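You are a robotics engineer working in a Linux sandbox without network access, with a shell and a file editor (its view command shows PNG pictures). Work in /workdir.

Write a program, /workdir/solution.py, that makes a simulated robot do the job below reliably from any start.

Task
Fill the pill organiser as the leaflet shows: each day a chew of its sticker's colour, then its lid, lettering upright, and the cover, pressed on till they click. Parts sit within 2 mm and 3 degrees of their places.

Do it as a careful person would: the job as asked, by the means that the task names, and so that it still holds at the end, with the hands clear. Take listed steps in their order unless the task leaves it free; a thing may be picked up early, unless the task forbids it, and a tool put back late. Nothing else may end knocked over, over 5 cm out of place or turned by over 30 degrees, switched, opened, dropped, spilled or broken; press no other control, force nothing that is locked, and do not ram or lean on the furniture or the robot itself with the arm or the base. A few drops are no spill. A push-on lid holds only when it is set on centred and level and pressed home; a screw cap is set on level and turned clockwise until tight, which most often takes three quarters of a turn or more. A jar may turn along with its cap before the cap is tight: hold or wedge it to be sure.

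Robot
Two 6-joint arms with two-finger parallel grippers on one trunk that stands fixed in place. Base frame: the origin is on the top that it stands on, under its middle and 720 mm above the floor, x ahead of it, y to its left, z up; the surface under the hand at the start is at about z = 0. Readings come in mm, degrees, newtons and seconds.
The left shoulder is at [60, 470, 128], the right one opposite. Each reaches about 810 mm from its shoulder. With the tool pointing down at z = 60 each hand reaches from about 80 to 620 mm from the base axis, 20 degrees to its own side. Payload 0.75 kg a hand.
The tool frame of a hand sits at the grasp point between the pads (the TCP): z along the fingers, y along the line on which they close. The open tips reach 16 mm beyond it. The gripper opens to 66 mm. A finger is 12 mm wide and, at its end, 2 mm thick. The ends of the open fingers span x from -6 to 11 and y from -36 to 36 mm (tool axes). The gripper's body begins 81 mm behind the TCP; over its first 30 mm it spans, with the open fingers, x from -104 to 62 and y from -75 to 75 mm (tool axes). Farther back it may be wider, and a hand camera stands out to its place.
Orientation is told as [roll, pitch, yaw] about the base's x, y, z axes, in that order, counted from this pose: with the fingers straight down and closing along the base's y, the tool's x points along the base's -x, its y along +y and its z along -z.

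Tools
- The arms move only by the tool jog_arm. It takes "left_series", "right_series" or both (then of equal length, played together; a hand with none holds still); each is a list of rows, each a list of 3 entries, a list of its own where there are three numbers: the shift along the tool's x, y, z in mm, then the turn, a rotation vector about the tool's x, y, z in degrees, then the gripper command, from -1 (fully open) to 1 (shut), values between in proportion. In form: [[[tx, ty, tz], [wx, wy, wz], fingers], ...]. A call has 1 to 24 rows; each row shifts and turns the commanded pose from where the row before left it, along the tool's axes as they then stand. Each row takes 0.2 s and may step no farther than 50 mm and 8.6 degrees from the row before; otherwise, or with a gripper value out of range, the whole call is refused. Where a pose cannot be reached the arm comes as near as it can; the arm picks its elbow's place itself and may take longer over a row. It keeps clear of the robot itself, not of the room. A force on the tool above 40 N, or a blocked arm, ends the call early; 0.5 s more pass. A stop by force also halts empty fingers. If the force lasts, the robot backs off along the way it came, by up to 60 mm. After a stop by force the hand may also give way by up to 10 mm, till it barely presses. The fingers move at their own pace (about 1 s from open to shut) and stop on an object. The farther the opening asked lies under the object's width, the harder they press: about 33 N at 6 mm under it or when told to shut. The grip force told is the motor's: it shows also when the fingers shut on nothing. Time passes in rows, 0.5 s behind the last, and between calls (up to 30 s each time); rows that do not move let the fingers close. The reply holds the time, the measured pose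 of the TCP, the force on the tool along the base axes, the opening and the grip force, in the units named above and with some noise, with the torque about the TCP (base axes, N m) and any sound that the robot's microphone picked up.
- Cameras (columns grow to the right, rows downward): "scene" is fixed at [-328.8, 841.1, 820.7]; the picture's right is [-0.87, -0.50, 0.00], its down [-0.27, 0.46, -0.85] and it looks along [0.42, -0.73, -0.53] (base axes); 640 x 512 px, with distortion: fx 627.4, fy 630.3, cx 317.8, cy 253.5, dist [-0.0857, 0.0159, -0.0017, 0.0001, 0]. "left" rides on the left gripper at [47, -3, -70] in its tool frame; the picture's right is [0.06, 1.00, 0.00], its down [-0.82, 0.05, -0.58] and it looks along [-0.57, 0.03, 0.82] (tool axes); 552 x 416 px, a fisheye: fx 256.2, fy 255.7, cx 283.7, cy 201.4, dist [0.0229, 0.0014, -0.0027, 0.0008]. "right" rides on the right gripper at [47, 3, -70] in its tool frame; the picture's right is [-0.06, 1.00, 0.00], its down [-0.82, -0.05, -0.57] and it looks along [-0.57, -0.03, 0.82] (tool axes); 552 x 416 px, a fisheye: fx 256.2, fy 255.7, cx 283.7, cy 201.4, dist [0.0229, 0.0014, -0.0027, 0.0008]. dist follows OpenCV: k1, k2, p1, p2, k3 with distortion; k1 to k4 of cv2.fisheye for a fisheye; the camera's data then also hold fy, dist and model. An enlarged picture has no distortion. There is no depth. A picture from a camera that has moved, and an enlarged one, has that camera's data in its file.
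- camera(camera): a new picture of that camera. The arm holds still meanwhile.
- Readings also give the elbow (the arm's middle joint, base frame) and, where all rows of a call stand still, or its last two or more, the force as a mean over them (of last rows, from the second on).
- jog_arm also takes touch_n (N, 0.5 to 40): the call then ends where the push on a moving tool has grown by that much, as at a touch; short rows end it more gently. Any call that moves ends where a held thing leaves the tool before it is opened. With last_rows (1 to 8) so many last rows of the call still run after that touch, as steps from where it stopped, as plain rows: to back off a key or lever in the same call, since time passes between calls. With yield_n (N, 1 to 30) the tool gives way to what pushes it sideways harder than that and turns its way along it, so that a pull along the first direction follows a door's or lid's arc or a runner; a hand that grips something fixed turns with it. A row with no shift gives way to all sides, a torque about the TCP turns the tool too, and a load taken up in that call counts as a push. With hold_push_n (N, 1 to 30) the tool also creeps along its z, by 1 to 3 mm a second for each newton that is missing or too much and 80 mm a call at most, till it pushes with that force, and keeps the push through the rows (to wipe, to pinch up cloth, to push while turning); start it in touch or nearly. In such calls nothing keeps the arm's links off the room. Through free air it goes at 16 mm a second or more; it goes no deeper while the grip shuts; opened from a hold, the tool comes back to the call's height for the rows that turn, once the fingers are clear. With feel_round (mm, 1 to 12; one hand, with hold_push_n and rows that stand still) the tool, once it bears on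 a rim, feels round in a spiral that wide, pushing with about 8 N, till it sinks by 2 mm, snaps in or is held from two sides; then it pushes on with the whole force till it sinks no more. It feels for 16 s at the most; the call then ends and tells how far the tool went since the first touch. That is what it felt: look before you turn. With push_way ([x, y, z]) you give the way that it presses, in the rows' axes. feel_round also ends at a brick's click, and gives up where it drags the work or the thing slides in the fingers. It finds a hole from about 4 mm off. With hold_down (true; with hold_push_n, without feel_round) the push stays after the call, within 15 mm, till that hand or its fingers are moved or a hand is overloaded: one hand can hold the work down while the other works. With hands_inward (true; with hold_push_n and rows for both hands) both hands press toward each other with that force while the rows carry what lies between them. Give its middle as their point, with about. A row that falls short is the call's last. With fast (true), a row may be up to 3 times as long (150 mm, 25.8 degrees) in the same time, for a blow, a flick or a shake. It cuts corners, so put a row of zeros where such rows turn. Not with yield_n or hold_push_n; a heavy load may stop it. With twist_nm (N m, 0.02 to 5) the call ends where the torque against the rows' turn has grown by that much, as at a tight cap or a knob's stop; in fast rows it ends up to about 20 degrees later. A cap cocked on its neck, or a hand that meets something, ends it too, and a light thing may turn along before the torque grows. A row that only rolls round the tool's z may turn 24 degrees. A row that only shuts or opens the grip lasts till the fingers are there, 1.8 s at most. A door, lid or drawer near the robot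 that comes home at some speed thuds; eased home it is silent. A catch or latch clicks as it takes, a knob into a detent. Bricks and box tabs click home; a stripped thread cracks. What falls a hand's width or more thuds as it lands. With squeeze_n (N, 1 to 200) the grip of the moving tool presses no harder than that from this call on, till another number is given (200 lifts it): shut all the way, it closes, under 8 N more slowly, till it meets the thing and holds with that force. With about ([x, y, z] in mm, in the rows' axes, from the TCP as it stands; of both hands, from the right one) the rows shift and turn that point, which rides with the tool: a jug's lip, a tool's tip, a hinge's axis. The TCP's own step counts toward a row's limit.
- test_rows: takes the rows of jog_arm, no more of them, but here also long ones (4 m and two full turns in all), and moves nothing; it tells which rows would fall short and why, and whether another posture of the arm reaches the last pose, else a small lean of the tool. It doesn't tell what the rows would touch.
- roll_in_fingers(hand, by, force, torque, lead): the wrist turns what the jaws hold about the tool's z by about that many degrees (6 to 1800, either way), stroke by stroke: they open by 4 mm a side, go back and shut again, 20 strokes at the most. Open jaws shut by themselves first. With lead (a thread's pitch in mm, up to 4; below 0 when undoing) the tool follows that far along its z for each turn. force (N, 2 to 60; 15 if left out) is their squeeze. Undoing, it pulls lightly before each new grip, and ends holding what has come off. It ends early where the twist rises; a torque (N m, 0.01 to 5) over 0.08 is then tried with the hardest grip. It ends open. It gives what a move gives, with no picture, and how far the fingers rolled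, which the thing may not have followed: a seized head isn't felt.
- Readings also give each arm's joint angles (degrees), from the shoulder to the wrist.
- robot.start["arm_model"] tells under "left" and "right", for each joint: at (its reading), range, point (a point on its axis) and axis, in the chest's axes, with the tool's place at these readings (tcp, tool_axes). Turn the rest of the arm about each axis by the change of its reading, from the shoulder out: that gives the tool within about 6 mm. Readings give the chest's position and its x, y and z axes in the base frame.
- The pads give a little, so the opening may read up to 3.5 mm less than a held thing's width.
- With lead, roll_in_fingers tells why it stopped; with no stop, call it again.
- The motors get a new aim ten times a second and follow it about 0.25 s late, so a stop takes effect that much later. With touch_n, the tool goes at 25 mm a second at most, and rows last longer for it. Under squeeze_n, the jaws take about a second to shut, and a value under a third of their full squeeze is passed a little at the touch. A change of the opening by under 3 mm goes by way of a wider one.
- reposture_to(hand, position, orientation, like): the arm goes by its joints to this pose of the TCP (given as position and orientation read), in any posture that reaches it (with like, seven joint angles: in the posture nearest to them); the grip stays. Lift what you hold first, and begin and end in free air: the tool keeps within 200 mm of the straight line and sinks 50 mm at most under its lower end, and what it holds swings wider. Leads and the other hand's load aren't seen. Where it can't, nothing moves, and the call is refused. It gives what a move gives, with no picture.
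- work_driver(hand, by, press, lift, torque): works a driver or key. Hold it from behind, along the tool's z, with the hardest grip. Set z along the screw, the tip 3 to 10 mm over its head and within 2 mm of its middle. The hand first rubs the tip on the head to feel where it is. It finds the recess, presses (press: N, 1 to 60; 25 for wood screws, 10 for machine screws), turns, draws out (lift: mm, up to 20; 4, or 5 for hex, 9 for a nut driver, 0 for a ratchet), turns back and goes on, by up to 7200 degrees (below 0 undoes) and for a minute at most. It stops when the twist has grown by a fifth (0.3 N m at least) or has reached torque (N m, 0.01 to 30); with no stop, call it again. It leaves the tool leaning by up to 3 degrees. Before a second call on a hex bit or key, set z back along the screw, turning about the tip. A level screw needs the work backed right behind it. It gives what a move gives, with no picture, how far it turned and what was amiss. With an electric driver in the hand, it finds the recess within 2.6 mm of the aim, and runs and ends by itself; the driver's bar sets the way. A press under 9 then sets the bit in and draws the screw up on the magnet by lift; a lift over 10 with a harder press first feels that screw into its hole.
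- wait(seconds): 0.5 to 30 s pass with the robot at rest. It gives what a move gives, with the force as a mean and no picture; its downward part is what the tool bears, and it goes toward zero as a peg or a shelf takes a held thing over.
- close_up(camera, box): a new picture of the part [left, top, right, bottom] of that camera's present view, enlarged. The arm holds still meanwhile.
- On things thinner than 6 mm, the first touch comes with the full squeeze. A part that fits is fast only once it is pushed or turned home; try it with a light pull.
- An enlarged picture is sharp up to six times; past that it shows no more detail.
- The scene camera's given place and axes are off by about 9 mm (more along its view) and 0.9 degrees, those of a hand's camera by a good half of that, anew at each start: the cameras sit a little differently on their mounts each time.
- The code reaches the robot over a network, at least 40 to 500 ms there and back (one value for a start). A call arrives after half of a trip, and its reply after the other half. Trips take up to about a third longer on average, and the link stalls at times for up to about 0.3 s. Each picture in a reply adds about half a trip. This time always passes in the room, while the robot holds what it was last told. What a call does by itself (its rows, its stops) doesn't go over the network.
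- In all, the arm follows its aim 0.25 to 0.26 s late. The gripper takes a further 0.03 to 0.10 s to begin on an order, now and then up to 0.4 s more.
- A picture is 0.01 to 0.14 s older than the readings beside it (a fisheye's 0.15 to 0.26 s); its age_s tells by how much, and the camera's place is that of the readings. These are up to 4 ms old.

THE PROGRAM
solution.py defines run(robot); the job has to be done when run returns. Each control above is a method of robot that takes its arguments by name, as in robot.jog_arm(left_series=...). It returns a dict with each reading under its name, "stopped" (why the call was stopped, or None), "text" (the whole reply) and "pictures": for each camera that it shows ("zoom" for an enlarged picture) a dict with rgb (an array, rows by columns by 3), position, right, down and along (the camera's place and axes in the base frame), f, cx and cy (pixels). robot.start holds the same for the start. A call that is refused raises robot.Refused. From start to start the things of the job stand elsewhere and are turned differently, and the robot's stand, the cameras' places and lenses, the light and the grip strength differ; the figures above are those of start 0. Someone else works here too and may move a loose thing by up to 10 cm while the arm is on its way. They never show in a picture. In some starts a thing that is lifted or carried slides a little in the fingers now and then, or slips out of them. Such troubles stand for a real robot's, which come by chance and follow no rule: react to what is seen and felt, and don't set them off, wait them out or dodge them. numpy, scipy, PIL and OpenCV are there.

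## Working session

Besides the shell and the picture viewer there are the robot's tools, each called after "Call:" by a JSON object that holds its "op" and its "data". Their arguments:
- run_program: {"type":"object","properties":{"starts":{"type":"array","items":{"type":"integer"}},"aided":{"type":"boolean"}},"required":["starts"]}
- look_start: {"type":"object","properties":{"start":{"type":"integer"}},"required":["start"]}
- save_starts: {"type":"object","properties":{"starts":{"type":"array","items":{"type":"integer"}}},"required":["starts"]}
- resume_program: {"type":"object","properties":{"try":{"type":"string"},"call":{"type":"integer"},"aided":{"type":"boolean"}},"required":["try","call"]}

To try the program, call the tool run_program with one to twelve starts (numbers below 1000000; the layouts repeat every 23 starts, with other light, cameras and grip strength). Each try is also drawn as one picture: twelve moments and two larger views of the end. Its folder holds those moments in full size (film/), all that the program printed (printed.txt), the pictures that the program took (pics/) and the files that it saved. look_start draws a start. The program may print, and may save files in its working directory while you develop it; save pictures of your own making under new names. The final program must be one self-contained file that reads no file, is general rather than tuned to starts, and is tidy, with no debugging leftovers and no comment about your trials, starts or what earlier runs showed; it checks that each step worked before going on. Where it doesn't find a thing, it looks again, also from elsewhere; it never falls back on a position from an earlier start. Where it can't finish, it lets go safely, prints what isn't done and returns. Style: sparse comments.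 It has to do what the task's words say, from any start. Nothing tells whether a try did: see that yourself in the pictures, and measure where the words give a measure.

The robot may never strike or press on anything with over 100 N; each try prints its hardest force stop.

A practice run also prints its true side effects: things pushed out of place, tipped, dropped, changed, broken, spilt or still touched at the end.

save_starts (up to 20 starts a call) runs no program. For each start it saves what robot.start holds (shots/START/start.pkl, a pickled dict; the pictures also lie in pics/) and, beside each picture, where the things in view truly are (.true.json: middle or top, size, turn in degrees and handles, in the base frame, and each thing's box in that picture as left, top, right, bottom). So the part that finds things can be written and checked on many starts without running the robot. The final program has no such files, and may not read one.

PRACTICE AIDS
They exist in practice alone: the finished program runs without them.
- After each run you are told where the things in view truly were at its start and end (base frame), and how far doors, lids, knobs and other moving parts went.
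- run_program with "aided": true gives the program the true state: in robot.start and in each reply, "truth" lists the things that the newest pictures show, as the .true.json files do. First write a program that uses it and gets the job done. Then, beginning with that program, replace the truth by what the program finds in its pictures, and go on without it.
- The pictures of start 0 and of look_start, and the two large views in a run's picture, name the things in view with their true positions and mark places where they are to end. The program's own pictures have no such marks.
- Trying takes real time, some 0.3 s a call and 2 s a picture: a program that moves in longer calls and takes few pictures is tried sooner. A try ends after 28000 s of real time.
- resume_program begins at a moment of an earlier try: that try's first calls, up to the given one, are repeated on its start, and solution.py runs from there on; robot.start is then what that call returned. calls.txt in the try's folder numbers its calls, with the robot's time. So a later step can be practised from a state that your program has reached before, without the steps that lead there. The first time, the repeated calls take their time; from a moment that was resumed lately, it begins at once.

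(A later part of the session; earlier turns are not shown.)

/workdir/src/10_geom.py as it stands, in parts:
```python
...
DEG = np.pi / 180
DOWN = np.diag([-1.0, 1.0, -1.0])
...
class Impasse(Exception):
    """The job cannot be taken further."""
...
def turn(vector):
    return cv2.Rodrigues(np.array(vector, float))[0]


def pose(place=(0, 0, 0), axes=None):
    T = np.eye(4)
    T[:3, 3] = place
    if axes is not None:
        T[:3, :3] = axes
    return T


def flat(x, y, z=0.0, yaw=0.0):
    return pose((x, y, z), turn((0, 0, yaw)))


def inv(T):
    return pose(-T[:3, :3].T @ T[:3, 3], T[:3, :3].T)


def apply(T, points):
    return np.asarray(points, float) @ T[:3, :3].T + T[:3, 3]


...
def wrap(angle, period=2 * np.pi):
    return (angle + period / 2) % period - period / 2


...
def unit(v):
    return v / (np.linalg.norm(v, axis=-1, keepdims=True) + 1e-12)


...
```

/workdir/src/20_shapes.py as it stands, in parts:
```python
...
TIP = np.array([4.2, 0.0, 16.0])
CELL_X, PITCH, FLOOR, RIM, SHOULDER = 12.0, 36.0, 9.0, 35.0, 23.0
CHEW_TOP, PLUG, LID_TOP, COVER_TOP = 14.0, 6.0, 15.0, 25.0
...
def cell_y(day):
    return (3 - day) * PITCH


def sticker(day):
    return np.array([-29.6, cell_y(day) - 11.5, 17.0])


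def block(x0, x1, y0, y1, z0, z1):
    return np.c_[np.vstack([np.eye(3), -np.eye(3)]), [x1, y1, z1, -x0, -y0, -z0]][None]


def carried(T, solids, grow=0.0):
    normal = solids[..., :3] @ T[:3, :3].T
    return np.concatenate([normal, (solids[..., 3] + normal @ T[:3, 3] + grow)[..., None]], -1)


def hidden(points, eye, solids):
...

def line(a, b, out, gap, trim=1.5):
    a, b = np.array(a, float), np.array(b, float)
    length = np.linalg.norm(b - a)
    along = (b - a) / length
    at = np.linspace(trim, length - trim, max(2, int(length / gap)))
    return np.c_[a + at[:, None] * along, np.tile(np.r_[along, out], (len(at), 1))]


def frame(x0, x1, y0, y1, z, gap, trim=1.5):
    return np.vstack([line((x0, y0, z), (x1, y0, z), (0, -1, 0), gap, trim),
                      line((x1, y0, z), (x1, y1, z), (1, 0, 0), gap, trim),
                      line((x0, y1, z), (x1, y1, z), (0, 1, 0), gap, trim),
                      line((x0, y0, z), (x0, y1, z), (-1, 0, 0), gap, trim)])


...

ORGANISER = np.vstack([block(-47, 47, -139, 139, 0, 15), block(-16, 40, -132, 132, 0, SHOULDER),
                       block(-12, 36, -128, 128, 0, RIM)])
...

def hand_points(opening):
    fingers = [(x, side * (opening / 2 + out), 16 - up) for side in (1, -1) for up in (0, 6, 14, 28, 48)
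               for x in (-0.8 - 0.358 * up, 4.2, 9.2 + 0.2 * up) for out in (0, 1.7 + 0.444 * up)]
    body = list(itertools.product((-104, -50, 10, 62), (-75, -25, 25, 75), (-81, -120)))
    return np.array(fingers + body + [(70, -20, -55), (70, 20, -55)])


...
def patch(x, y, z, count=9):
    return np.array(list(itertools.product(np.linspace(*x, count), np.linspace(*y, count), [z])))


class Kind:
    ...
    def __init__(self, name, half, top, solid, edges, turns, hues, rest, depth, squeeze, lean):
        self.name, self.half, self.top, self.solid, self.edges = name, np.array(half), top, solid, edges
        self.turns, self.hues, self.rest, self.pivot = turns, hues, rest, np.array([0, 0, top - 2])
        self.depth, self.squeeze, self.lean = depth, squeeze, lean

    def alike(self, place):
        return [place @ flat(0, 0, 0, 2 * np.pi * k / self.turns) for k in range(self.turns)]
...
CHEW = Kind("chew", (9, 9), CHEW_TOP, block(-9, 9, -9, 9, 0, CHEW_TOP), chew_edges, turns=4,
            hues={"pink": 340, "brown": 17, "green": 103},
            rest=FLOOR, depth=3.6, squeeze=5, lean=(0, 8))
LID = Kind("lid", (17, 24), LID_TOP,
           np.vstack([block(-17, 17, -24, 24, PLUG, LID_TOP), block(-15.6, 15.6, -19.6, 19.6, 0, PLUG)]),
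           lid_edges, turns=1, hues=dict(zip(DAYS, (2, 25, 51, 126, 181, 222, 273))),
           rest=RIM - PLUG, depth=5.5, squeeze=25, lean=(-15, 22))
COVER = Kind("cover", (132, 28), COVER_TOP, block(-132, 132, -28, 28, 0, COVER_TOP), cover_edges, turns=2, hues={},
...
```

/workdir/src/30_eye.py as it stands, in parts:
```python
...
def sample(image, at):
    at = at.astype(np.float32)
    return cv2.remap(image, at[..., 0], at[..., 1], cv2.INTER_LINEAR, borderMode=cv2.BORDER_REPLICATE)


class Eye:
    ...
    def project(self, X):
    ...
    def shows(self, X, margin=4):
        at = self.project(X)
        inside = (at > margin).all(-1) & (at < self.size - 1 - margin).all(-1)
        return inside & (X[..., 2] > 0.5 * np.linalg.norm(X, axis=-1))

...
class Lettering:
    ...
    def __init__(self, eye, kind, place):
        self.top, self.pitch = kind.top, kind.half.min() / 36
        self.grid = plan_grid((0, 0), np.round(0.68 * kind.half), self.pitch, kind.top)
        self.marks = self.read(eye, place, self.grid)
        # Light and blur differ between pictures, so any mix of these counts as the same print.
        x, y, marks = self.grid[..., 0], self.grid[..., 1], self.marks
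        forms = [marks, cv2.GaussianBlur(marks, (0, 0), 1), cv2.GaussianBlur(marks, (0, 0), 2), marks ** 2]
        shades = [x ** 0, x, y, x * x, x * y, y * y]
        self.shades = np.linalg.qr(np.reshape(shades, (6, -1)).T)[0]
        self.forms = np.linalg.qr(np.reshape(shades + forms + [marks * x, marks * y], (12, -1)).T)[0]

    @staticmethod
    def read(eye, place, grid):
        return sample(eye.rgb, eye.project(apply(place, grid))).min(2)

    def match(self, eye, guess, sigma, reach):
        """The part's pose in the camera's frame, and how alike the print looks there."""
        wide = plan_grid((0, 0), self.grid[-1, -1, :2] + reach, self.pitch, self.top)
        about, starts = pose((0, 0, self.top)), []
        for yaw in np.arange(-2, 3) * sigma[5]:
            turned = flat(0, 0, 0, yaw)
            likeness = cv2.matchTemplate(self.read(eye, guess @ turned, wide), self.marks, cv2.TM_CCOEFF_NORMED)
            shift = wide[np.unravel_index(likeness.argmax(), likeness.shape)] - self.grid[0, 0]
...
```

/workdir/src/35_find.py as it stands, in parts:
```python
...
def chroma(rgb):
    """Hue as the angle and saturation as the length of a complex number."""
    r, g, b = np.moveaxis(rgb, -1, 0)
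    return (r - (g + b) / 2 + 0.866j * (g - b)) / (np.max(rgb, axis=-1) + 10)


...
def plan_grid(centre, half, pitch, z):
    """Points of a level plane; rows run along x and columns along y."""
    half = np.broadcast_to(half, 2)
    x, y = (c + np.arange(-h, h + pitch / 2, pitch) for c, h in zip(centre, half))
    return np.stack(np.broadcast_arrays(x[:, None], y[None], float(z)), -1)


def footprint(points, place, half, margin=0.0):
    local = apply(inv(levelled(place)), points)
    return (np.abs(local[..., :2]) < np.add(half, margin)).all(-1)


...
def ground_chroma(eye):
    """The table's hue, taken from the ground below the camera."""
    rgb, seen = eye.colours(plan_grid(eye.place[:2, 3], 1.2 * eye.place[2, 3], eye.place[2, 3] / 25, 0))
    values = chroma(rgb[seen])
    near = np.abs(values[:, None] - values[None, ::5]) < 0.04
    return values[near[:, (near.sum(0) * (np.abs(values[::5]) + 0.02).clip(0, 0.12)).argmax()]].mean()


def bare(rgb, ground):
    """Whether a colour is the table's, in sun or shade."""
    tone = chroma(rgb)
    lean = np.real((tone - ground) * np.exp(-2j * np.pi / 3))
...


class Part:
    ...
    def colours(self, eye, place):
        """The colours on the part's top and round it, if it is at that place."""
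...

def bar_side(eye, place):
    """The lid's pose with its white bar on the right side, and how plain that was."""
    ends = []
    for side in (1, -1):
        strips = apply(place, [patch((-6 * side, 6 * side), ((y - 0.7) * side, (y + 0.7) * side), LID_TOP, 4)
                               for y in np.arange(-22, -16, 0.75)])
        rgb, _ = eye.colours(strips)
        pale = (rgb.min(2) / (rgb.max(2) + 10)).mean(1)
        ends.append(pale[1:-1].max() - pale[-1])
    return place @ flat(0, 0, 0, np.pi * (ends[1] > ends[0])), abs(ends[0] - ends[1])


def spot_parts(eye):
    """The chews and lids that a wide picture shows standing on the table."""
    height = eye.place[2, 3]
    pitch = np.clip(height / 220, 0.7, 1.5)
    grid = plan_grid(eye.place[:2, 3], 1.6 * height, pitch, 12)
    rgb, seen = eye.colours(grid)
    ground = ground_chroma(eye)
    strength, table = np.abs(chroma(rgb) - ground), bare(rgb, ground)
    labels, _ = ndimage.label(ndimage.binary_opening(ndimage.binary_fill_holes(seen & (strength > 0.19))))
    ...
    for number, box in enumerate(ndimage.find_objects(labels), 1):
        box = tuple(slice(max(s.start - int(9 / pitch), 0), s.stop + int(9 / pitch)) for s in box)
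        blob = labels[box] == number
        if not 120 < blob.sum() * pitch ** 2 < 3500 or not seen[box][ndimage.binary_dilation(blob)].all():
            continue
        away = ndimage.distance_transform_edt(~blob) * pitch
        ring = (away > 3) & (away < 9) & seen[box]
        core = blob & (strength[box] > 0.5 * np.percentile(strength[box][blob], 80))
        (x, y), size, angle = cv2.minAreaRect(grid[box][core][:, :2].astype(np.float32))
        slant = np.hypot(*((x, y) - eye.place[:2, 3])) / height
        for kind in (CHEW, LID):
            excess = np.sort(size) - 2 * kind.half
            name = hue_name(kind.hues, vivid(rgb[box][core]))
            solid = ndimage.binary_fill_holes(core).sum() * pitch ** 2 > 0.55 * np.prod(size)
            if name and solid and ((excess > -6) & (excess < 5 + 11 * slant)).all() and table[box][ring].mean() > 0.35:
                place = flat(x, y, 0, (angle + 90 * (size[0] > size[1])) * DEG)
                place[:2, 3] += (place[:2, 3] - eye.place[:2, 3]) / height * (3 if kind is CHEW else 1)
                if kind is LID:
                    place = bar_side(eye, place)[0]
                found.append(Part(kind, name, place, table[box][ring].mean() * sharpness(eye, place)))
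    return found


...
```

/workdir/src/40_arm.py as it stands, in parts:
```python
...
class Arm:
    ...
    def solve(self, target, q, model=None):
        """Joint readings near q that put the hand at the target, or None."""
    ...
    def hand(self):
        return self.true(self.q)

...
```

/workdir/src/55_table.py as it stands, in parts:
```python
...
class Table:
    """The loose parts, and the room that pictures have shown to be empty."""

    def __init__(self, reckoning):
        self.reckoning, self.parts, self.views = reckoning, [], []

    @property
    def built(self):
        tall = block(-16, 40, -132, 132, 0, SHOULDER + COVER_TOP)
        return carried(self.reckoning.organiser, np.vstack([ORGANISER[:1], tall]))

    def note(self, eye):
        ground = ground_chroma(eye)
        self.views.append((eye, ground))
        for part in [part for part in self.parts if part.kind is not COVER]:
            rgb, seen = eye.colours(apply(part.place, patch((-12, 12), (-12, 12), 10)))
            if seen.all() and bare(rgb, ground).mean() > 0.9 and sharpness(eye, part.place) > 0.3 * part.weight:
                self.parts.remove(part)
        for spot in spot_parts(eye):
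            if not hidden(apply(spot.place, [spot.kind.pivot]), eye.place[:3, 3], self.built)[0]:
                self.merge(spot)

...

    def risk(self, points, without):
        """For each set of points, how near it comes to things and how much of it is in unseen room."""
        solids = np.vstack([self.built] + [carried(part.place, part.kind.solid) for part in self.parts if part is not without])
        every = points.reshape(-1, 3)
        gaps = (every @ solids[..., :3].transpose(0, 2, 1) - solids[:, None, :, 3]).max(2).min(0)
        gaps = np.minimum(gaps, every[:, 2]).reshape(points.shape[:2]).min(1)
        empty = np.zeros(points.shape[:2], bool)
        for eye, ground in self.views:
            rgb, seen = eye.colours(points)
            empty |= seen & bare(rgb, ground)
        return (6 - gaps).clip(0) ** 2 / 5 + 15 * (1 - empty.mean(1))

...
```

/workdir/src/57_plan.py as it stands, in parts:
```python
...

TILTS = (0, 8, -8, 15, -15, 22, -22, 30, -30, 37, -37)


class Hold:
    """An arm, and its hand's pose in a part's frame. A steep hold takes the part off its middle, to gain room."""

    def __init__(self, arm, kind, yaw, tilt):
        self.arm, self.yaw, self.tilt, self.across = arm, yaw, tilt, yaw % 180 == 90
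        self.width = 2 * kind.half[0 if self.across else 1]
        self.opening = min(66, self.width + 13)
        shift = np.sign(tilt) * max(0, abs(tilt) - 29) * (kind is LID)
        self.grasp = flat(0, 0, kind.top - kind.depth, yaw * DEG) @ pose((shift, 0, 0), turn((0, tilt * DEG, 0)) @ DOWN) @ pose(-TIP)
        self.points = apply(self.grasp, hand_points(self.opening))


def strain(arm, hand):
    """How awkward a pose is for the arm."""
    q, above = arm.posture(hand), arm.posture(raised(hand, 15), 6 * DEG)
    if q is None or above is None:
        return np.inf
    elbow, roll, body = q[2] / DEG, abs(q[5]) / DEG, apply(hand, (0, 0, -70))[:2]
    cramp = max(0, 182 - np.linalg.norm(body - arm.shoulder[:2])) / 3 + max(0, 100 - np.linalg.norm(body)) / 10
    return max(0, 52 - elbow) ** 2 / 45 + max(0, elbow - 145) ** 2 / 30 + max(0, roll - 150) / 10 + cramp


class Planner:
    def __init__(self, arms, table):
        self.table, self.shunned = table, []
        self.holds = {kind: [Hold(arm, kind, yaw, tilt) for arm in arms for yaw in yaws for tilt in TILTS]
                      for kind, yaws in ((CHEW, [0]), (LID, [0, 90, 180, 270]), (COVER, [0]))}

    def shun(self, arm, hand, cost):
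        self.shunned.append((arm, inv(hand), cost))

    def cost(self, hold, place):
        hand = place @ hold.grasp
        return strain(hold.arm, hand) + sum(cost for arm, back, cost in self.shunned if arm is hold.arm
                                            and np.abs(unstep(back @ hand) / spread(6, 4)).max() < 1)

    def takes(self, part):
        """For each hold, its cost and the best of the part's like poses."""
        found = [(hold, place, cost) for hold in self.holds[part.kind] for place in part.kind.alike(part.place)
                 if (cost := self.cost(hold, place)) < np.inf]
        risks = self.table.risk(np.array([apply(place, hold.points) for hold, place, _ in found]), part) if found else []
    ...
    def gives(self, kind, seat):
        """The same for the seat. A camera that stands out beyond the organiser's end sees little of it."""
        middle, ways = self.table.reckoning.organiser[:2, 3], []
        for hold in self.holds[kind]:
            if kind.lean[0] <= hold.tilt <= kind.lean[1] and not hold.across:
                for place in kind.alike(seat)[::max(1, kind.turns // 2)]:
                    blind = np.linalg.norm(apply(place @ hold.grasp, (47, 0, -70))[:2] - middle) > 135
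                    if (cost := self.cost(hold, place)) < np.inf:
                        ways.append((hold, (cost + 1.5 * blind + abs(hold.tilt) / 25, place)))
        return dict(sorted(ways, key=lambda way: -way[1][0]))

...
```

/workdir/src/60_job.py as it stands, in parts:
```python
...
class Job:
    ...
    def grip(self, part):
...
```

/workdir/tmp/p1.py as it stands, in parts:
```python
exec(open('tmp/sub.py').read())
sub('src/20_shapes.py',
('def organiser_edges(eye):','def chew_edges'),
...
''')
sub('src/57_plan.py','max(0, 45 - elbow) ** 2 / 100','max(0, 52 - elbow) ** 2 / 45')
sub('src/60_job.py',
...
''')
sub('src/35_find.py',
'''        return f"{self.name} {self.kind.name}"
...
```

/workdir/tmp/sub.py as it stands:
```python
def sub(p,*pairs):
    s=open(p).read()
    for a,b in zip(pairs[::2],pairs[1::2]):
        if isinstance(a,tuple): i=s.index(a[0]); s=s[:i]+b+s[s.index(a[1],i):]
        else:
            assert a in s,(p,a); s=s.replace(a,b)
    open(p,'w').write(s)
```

```bash
cd /workdir; cp -r src old/src028; cat > tmp/p2.py <<'EOF'
exec(open('tmp/sub.py').read())
sub('src/20_shapes.py',
('ORGANISER = np.vstack','def hand_points'),
'''TIERS = ((-47, 47, 139, 15), (-16, 40, 132, SHOULDER), (-12, 36, 128, RIM))
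ORGANISER = np.vstack([block(x0, x1, -y, y, 0, top) for x0, x1, y, top in TIERS])
# The same with its cells hollow.
WALLS = np.vstack([block(*plan, 0, top) for x0, x1, y, top in TIERS
                   for plan in ((x0, -8, -y, y), (32, x1, -y, y), (x0, x1, 124, y), (x0, x1, -y, -124))]
                  + [block(-8, 32, y - 2, y + 2, 0, RIM) for y in cell_y(np.arange(6) + 0.5)]
                  + [block(-8, 32, -124, 124, 0, FLOOR)])


''',
'for up in (0, 6, 14, 28, 48)','for up in (0, 6, 11, 15, 28, 48)',
'''def line(a, b,''','''def clearance(points, solids):
    """How far each point is outside the solids and above the table."""
    gaps = points[..., 2]
    for solid in solids:
        gaps = np.minimum(gaps, (points @ solid[:, :3].T - solid[:, 3]).max(-1))
    return gaps


def vertices(blocks, inset=0.0):
    return np.array([point for sides in blocks[..., 3] - inset for point in itertools.product(*zip(sides[:3], -sides[3:]))])


def line(a, b,''',
'''        self.depth, self.squeeze, self.lean = depth, squeeze, lean
''','''        self.depth, self.squeeze, self.lean = depth, squeeze, lean
        self.middle, self.size = vertices(solid[:1]).mean(0), np.ptp(vertices(solid[:1]), axis=0)
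''',
'rest=RIM - PLUG, depth=5.5','rest=RIM - PLUG, depth=6.8')
sub('src/30_eye.py',
'''        self.top, self.pitch = kind.top, kind.half.min() / 36
''','''        self.top, self.pitch, self.scale = kind.top, kind.half.min() / 36, 1.0
''',
'''    @staticmethod
    def read(eye, place, grid):
        return sample(eye.rgb, eye.project(apply(place, grid))).min(2)
''','''    def read(self, eye, place, grid):
        return sample(eye.rgb, eye.project(apply(place, grid * (self.scale, self.scale, 1)))).min(2)
''')
sub('src/35_find.py',
'''            solid = ndimage.binary_fill_holes(core).sum() * pitch ** 2 > 0.55 * np.prod(size)
''','''            solid = cv2.contourArea(cv2.convexHull(points)) > 0.7 * np.prod(size) < 2.3 * blob.sum() * pitch ** 2
''',
'''        (x, y), size, angle = cv2.minAreaRect(grid[box][core][:, :2].astype(np.float32))
''','''        points = grid[box][core][:, :2].astype(np.float32)
        (x, y), size, angle = cv2.minAreaRect(points)
''',
('def bar_side(','def spot_parts'),
'''def paleness(rgb):
    return rgb.min(-1) / (rgb.max(-1) + 10)


def bar_side(eye, place):
    """The lid's pose with its white bar on the right side."""
    ends = []
    for side in (1, -1):
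        strips = apply(place, [patch((-6 * side, 6 * side), ((y - 0.7) * side, (y + 0.7) * side), LID_TOP, 4)
                               for y in np.arange(-22, -16, 0.75)])
        pale = paleness(eye.colours(strips)[0]).mean(1)
        ends.append(pale[1:-1].max() - pale[-1])
    return place @ flat(0, 0, 0, np.pi * (ends[1] > ends[0]))


''','bar_side(eye, place)[0]','bar_side(eye, place)')
open('src/37_stray.py','w').write('''
# ---------------------------------------------------------------- fallen parts

WAYS = np.c_[np.cos(np.arange(24) * np.pi / 12), np.sin(np.arange(24) * np.pi / 12)]
ROUNDING = 1.6


def patches(eye, part, rgb, points, twins):
    """Labels the patches of the part's colour, leaving out what is seen of known things of like colour."""
    tone = chroma(rgb) * np.exp(-1j * DEG * part.kind.hues[part.name])
    mask = (np.abs(np.angle(tone, deg=True)) < (18 if part.kind is CHEW else 13)) & (np.abs(tone) > 0.23)
    mask[mask] = ~hidden(points[mask], eye.place[:3, 3], twins)
    mask = ndimage.binary_opening(mask, iterations=2)
    return ndimage.label(ndimage.binary_dilation(mask, iterations=3))[0] * mask


def stray_spots(eye, part, twins, organiser):
    """Where a wide picture shows the part's colour on the table or the organiser, the nearest first."""
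    grid = plan_grid(eye.place[:2, 3], 1.3 * eye.place[2, 3], 1, 0)
    rgb, seen = eye.colours(grid)
    labels, spots = patches(eye, part, rgb * seen[..., None], grid, twins), []
    ground = bare(rgb, ground_chroma(eye)) | footprint(grid, organiser, (75, 165))
    for number in range(1, labels.max() + 1):
        blob = labels == number
        if 0.2 < blob.sum() / np.prod(2 * part.kind.half) < 4.5 and ground[ndimage.binary_dilation(blob, iterations=9) & ~blob].mean() > 0.3:
            spot = grid[blob].mean(0)
            spots.append(spot + (eye.place[:3, 3] - spot) * 12 / eye.place[2, 3])
    return sorted(spots, key=lambda spot: np.linalg.norm(spot - part.place[:3, 3]))


class Silhouette:
    """How far the part's colour reaches each way in an enlarged picture."""

    def __init__(self, eye, part, twins):
        self.eye, self.twins = eye, twins
        pixels = np.moveaxis(np.indices(eye.size[::-1])[::-1], 0, -1)
        rays = np.dstack([(pixels - eye.centre) / eye.focal, np.ones(pixels.shape[:2])])
        labels = patches(eye, part, eye.rgb, apply(eye.place, 400 * rays), twins)
        rays = rays[labels == np.bincount(labels[labels > 0], minlength=2)[1:].argmax() + 1]
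        self.found = len(rays) > 500
        if self.found:
            self.aim, reach = unit(eye.place[:3, :3] @ rays.mean(0)), rays[:, :2] @ WAYS.T
            self.reach, self.beyond = reach.max(0), rays[reach.argmax(0)] + np.c_[WAYS, np.zeros(len(WAYS))] / 100
            self.whole = np.ones(len(WAYS), bool)

    def allow_for(self, solids, middle):
        """Notes the ways in which something may hide the rest of the part."""
        eye = self.eye
        X, origin = self.beyond * apply(inv(eye.place), middle)[2], eye.place[:3, 3]
        self.whole = eye.shows(X) & ~(hidden(X, np.zeros(3), eye.blockers) | hidden(apply(eye.place, X), origin, solids)
                                      | hidden(apply(eye.place, 2 * X), origin, self.twins))

    def misses(self, points):
        X = apply(inv(self.eye.place), points)
        miss = (((X[..., :2] / X[..., 2:]) @ WAYS.T).max(-2) - self.reach) * X[..., 2].mean(-1, keepdims=True) + ROUNDING
        return np.where(self.whole | (miss < 0), miss, 0.15 * miss)


def match_silhouettes(kind, views, axes, middles, stiffness):
    """From each first guess, moves the part's shape into the silhouettes. Gives the best pose and its misfit."""
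    shape = vertices(kind.solid, ROUNDING) - kind.middle

    def misses(axes, middles):
        points = shape @ axes.transpose(0, 2, 1) + middles[:, None]
        return np.hstack([view.misses(points) for view in views] + [3 * (points[..., 2] - ROUNDING + 1.5).clip(None, 0)])

    for width in np.geomspace(4, 0.7, 16):
        miss = misses(axes, middles)
        slope = np.stack([(misses(axes @ turn(d[3:]), middles + d[:3]) - miss) * 1e3 for d in 1e-3 * np.eye(6)], 1)
        weighted = slope / (1 + (miss[:, None] / width) ** 2)
        v = np.linalg.solve(weighted @ slope.transpose(0, 2, 1) + np.diag(stiffness), -weighted @ miss[..., None])[..., 0]
        axes, middles = axes @ Rotation.from_rotvec(v[:, 3:]).as_matrix(), middles + v[:, :3]
    misfit = np.log1p(misses(axes, middles) ** 2).sum(1) / len(views) / len(WAYS)
    best = misfit.argmin()
    return pose(middles[best], axes[best]) @ pose(-kind.middle), misfit[best]


def printed(kind, place, eyes):
    """Above zero if the part's top, at this pose, shows print; below zero if it shows blank."""
    face, verdicts = apply(place, plan_grid((0, 0), np.round(kind.half - 2.6), 0.5, kind.top)), []
    for eye in eyes:
        rgb, seen = eye.colours(face)
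        if (squareness := unit(eye.place[:3, 3] - place[:3, 3]) @ place[:3, 2]) > 0.15 and seen.mean() > 0.7:
            pale = paleness(rgb)
            marks = np.abs(pale - cv2.GaussianBlur(pale, (0, 0), 3))[seen]
            verdicts.append(squareness * np.clip(np.percentile(marks, 97) - 0.1, -0.1, 0.1))
    return sum(verdicts)


def lying_pose(part, eyes, twins, solids):
    """The pose of a part that lies anyhow, from enlarged pictures; None if they do not show it."""
    kind, views = part.kind, [view for eye in eyes if (view := Silhouette(eye, part, twins)).found]
    if len(views) < 2:
        return None
    across = np.array([np.eye(3) - np.outer(view.aim, view.aim) for view in views])
    middle = np.linalg.solve(across.sum(0), sum(a @ view.eye.place[:3, 3] for a, view in zip(across, views)))
    for view in views:
        view.allow_for(solids, middle)
    axes = Rotation.random(200, 0).as_matrix()
    place, misfit = match_silhouettes(kind, views, axes, np.tile(middle, (len(axes), 1)), np.repeat((1, 60), 3))
    if misfit > 1:
        return None
    over = place @ pose(kind.middle, turn((np.pi, 0, 0))) @ pose(-kind.middle)
    return max((place, over), key=lambda place: printed(kind, place, eyes) + 0.005 * place[:3, 2] @ part.place[:3, 2])

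''')
sub('src/55_table.py',
'''    """The loose parts, and the room that pictures have shown to be empty."""''','''    """The loose and the seated parts, and the room that pictures have shown to be empty."""''',
('        self.reckoning, self.parts, self.views','    def note('),
'''        self.reckoning, self.parts, self.seated, self.views = reckoning, [], [], []
        self.colours = []

    def solids(self, without=None, organiser=ORGANISER):
        return np.vstack([carried(self.reckoning.organiser, organiser)]
                         + [carried(part.place, part.kind.solid) for part in self.parts + self.seated if part is not without])

    def twins(self, part):
        """The known parts and stickers whose colour could be taken for this part's."""
        known = [(other.kind.hues.get(other.name, np.nan), carried(other.place, other.kind.solid, 3))
                 for other in self.parts + self.seated]
        known += [(CHEW.hues[name], carried(self.reckoning.organiser @ pose(sticker(day)), block(-7, 7, -7, 7, -1, 1)))
                  for day, name in enumerate(self.colours)]
        return np.vstack([WALLS[:0]] + [solid for hue, solid in known if abs(wrap(hue - part.kind.hues[part.name], 360)) < 28])

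''',
'''eye.place[:3, 3], self.built)[0]''','''eye.place[:3, 3], built)[0]''',
'''        for spot in spot_parts(eye):''','''        built = carried(self.reckoning.organiser, np.vstack([ORGANISER[:1], block(-16, 40, -132, 132, 0, 48)]))
        for spot in spot_parts(eye):''',
('    def risk(','        empty = np.zeros'),
'''    def risk(self, points, without, organiser=ORGANISER):
        """For each set of points, how near it comes to things and how much of it is in unseen room."""
        gaps = clearance(points, self.solids(without, organiser)).min(1)
''',
'return (6 - gaps).clip(0) ** 2 / 5 + 15','return (6 - gaps).clip(0) ** 2 / 5 + 50 * (gaps < -1) + 15')
sub('src/57_plan.py',
('class Hold:','def strain('),
'''class Hold:
    """An arm, and its hand's pose in a part's frame."""

    def __init__(self, arm, tips, width, play):
        self.arm, self.width, self.opening = arm, width, min(66, width + play)
        self.grasp = tips @ pose(axes=DOWN) @ pose(-TIP)
        self.points = apply(self.grasp, hand_points(self.opening))
        self.tilt, self.across = np.degrees(np.arcsin(-tips[2, 0].clip(-1, 1))), abs(tips[1, 1]) < 0.5


def plain_hold(arm, kind, yaw, tilt):
    """A hold for a standing part. On a lid the fingers stay above the plug, and a steep hold is off its middle."""
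    across, shift, depth = yaw % 180 == 90, 0, kind.depth
    if kind is LID and abs(tilt) >= 30:
        shift = np.sign(tilt) * (abs(tilt) - 29)
    elif kind is LID and not across:
        depth -= 5 * abs(np.sin(tilt * DEG))
    tips = flat(0, 0, kind.top - depth, yaw * DEG) @ pose((shift, 0, 0), turn((0, tilt * DEG, 0)))
    return Hold(arm, tips, kind.size[0 if across else 1], 13)


def odd_holds(arm, kind, place, styles):
    """Holds for a part that lies anyhow, about each of its axes that is roughly level."""
    up = place[2, :3]
    for k, sign in itertools.product(range(3 if kind is CHEW else 2), (1, -1)):
        y = sign * np.eye(3)[k]
        if abs(y @ up) < 0.6:
            x = unit(np.cross(y, up))
            for tilt, lean, play in styles:
                axes = np.c_[x, y, np.cross(x, y)] @ turn((0, tilt * DEG, 0)) @ turn((lean * DEG, 0, 0))
                surface = np.min(kind.size / 2 / (np.abs(axes[:, 2]) + 1e-9))
                for back in {max(0, min(1.5, surface - 4)), max(0, surface - 3.6)}:
                    yield Hold(arm, pose(kind.middle + back * axes[:, 2], axes), kind.size[k], play)


def laid(kind, grip):
    """How a hand with this grip can lay a part on the table, and how many quarter turns that is from upright."""
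    for face in np.vstack([np.eye(3)[::-1], -np.eye(3)]):
        x, y, z = grip[:3, :3] @ face
        tilt = np.degrees(np.arctan2(x, -z))
        if abs(y) < 0.5 and STEEPEST[0] - 10 < tilt < STEEPEST[1] + 10:
            place = pose(axes=turn((0, np.clip(tilt, *STEEPEST) * DEG, 0)) @ DOWN) @ grip
            points = apply(place, vertices(kind.solid))
            return pose(-np.r_[points.mean(0)[:2], points[:, 2].min()]) @ place, 1 - face[2]


''',
'''TILTS = (0, 8, -8, 15, -15, 22, -22, 30, -30, 37, -37)
''','''TILTS, STEEPEST = (0, 8, -8, 15, -15, 22, -22, 30, -30, 37, -37), (-47, 39)
# Tilt, sideways lean and play between the fingers, for taking a fallen part.
TO_TURN = [(tilt, 0, 11) for tilt in STEEPEST]
IN_THE_OPEN = TO_TURN + [(tilt, 0, play) for tilt in (0, 15, -15, 30, -30) for play in (11, 5)]
IN_A_CELL = [(tilt, lean, 3.2) for tilt in (0, 12, -12) for lean in (0, 4, -4, 8, -8, 12, -12)]
''',
'''        self.table, self.shunned = table, []
        self.holds = {kind: [Hold(''','''        self.arms, self.table, self.shunned = arms, table, []
        self.holds = {kind: [plain_hold(''',
'kind.lean[0] <= hold.tilt <= kind.lean[1]','kind.lean[0] <= round(hold.tilt) <= kind.lean[1]')
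open('src/57_plan.py','a').write('''    def odd_takes(self, part, place, styles):
        """The holds for a fallen part, each with its cost. Those that can turn it upright come cheaper."""
        holds = [hold for arm in self.arms for hold in odd_holds(arm, part.kind, place, styles)]
        risks = self.table.risk(np.array([apply(place, hold.points) for hold in holds]), part,
                                WALLS if styles is IN_A_CELL else ORGANISER)
        ways = []
        for hold, risk in zip(holds, risks):
            if risk < 50 and (cost := self.cost(hold, place)) < np.inf:
                lie, turns = laid(part.kind, inv(hold.grasp))
                tips = hold.grasp @ pose(TIP)
                cost += np.linalg.norm(tips[:3, 3] - part.kind.middle) / 4 + 4 * (1 - (lie @ tips)[2, 2] ** 2)
                ways.append((cost + risk + 9 * turns, hold))
        return sorted(ways, key=lambda way: way[0])

    def righting(self, part):
        x, y, z = apply(inv(self.table.reckoning.organiser) @ part.place, part.kind.middle)
        sunk = abs(x - CELL_X) < 20 and abs(y) < 124 and z < RIM
        ways = self.odd_takes(part, part.place, IN_A_CELL if sunk and part.kind is CHEW else IN_THE_OPEN)
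        if not ways:
            raise Impasse(f"the {part} has fallen where the fingers cannot take it")
        return ways[0][1]

    def landings(self, part, arm, grip):
        """Poses in which to leave a held part, the best first. One that is not upright must let it be turned further."""
        lie, turns = laid(part.kind, grip)
        rests = [(cost, rest @ lie) for extra, rest in self.rests(part) if (cost := extra + strain(arm, rest @ lie @ inv(grip))) < np.inf]
        risks = self.table.risk(np.array([apply(rest @ inv(grip), hand_points(arm.gap + 11)) for _, rest in rests]), part)
        rests = sorted(((cost + risk, rest) for (cost, rest), risk in zip(rests, risks)), key=lambda way: way[0])[:20]
        if turns:
            rests = [(cost + min([99] + [way[0] for way in self.odd_takes(part, rest, TO_TURN)]), rest) for cost, rest in rests]
        return [rest for _, rest in sorted(rests, key=lambda way: way[0])]

    def viewpoints(self, at):
        """An arm, and poses from which its camera looks down on a point from three sides."""
        offers = []
        for arm in self.arms:
            chosen = []
            for side in (20, 140, 260):
                hands = [pose(at, Rotation.from_euler("ZYZY", (side, 22, roll, 15), degrees=True).as_matrix() @ DOWN)
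                         @ pose(-TIP - (0, 0, 80)) for roll in range(0, 360, 30)]
                costs = self.table.risk(np.array([apply(hand, hand_points(66)) for hand in hands]), None)
                costs += [strain(arm, hand) + 10 * (1 + hand[2, 2]) for hand in hands]
                chosen.append((min(costs.min(), 50), hands[costs.argmin()]))
            offers.append((sum(cost for cost, _ in chosen), arm, [hand for cost, hand in chosen if cost < 50]))
        return min(offers, key=lambda offer: offer[0])[1:]

''')
EOF
python3 tmp/p2.py; tail -c 600 old/src028/57_plan.py | cat -A | tail -4
```

```text
                best = cost, part, hold, place, rest$
        return best$
$
$
```

```bash
cd /workdir && ls -la src tmp | head -100 && wc -l src/*.py && cat tmp/mk.sh
```

```text
src:
total 112
drwxr-xr-x  2 agent agent  4096 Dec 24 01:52 .
drwxr-xr-x 10 agent agent  4096 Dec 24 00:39 ..
-rw-r--r--  1 agent agent  2193 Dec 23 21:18 10_geom.py
-rw-r--r--  1 agent agent  8881 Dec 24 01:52 20_shapes.py
-rw-r--r--  1 agent agent 10429 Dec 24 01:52 30_eye.py
-rw-r--r--  1 agent agent 10511 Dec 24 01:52 35_find.py
-rw-r--r--  1 agent agent  5782 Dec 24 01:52 37_stray.py
-rw-r--r--  1 agent agent 14851 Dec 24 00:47 40_arm.py
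-rw-r--r--  1 agent agent  3011 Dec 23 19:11 50_world.py
-rw-r--r--  1 agent agent  3678 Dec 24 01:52 55_table.py
-rw-r--r--  1 agent agent 10093 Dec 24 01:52 57_plan.py
-rw-r--r--  1 agent agent 19567 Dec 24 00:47 60_job.py

tmp:
total 285192
drwxr-xr-x  3 agent agent      4096 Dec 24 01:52 .
drwxr-xr-x 10 agent agent      4096 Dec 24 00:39 ..
-rw-r--r--  1 agent agent      7687 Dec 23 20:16 30_eye.bak
-rw-r--r--  1 agent agent    455096 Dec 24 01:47 a.png
-rw-r--r--  1 agent agent   1005264 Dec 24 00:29 b.png
-rw-r--r--  1 agent agent      1024 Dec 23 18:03 base0.py
-rw-r--r--  1 agent agent      4737 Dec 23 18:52 base1.py
-rw-r--r--  1 agent agent      1140 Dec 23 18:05 boxpnp.py
-rw-r--r--  1 agent agent    223858 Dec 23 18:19 cal1.pkl
-rw-r--r--  1 agent agent      1162 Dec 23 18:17 cal1.py
-rw-r--r--  1 agent agent      1772 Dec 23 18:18 cal2.py
-rw-r--r--  1 agent agent     60636 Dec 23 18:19 cal3.pkl
-rw-r--r--  1 agent agent      1858 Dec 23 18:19 cal3.py
-rw-r--r--  1 agent agent      1022 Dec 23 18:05 cam.py
-rw-r--r--  1 agent agent      1216 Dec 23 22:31 dev.py
-rw-r--r--  1 agent agent       874 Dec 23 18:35 e1.py
-rw-r--r--  1 agent agent      1841 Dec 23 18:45 e2.py
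-rw-r--r--  1 agent agent      2731 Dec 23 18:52 e3.py
-rw-r--r--  1 agent agent      1858 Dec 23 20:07 e4.py
-rw-r--r--  1 agent agent      1154 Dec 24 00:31 e40.py
-rw-r--r--  1 agent agent      1348 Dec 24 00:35 e41.py
-rw-r--r--  1 agent agent      1008 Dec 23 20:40 e5.py
-rw-r--r--  1 agent agent      1919 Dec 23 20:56 e6.py
-rw-r--r--  1 agent agent      1043 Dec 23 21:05 e7.py
-rw-r--r--  1 agent agent       314 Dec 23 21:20 e8.py
-rw-r--r--  1 agent agent      1354 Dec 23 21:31 e9.py
-rw-r--r--  1 agent agent      3903 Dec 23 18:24 fing.py
-rw-r--r--  1 agent agent       745 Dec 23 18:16 fric.py
-rw-r--r--  1 agent agent       439 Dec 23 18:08 geo1.pkl
-rw-r--r--  1 agent agent      3390 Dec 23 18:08 geo1.py
-rw-r--r--  1 agent agent       599 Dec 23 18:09 geo2.pkl
-rw-r--r--  1 agent agent      4148 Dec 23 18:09 geo2.py
-rw-r--r--  1 agent agent      1220 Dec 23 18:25 geo3.py
-rw-r--r--  1 agent agent 213927904 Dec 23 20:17 hover.pkl
-rw-r--r--  1 agent agent      1024 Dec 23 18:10 kin.py
-rw-r--r--  1 agent agent     57964 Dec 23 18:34 layouts.pkl
-rw-r--r--  1 agent agent       897 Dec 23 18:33 lib.py
-rw-r--r--  1 agent agent    899630 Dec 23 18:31 m_005_start14.png
-rw-r--r--  1 agent agent   4740803 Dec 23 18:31 m_006_start1.png
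-rwxr-xr-x  1 agent agent       190 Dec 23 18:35 mk.sh
-rw-r--r--  1 agent agent       696 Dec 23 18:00 mont.py
-rw-r--r--  1 agent agent     21312 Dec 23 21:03 o.txt
-rw-r--r--  1 agent agent  27472737 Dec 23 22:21 org_023_start24.pkl
-rw-r--r--  1 agent agent   4578864 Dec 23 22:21 org_023_start35.pkl
-rw-r--r--  1 agent agent  16204384 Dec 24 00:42 org_024_start24.pkl
-rw-r--r--  1 agent agent    330507 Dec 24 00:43 org_024_start25.pkl
-rw-r--r--  1 agent agent   2473287 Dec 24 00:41 org_024_start27.pkl
-rw-r--r--  1 agent agent   1483447 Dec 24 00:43 org_024_start28.pkl
-rw-r--r--  1 agent agent    398847 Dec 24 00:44 org_024_start35.pkl
-rw-r--r--  1 agent agent       565 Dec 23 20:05 ov.py
-rw-r--r--  1 agent agent      5196 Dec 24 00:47 p1.py
-rw-r--r--  1 agent agent     16901 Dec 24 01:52 p2.py
-rw-r--r--  1 agent agent       559 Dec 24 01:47 q.py
-rw-r--r--  1 agent agent      1281 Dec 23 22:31 rp.py
-rw-r--r--  1 agent agent   4537907 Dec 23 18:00 scene0.png
-rw-r--r--  1 agent agent   4045405 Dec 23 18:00 scene1.png
drwxr-xr-x  2 agent agent      4096 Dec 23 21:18 src_bak_016
-rw-r--r--  1 agent agent       252 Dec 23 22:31 sub.py
-rw-r--r--  1 agent agent      1222 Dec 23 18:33 t1.py
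-rw-r--r--  1 agent agent      1114 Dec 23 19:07 t10.py
-rw-r--r--  1 agent agent      1778 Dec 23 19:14 t11.py
-rw-r--r--  1 agent agent       762 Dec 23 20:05 t12.py
-rw-r--r--  1 agent agent       510 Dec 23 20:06 t13.py
-rw-r--r--  1 agent agent       815 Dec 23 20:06 t14.py
-rw-r--r--  1 agent agent      1855 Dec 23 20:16 t15.py
-rw-r--r--  1 agent agent       449 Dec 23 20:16 t16.py
-rw-r--r--  1 agent agent       684 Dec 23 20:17 t17.py
-rw-r--r--  1 agent agent       842 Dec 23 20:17 t18.py
-rw-r--r--  1 agent agent       608 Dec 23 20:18 t19.py
-rw-r--r--  1 agent agent      1761 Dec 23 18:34 t2.py
-rw-r--r--  1 agent agent      1007 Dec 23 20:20 t20.py
-rw-r--r--  1 agent agent       754 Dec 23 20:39 t21.py
-rw-r--r--  1 agent agent       961 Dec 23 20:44 t22.py
-rw-r--r--  1 agent agent      1044 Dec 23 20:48 t23.py
-rw-r--r--  1 agent agent      1678 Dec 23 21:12 t24.py
-rw-r--r--  1 agent agent      2117 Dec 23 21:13 t25.py
-rw-r--r--  1 agent agent       744 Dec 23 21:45 t26.py
-rw-r--r--  1 agent agent      1025 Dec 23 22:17 t27.py
-rw-r--r--  1 agent agent       631 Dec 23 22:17 t28.py
-rw-r--r--  1 agent agent       878 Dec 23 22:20 t29.py
-rw-r--r--  1 agent agent      1540 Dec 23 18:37 t3.py
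-rw-r--r--  1 agent agent      1057 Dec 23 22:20 t30.py
-rw-r--r--  1 agent agent       653 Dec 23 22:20 t31.py
   98 src/10_geom.py
  204 src/20_shapes.py
  183 src/30_eye.py
  221 src/35_find.py
  105 src/37_stray.py
  289 src/40_arm.py
   65 src/50_world.py
   68 src/55_table.py
  175 src/57_plan.py
  424 src/60_job.py
 1832 total
#!/bin/bash
# usage: mk.sh experiment.py  -> solution.py
cd /workdir; for f in src/*.py; do cat $f; done > solution.py; cat tmp/dev.py "$@" >> solution.py; python3 -m py_compile solution.py
```

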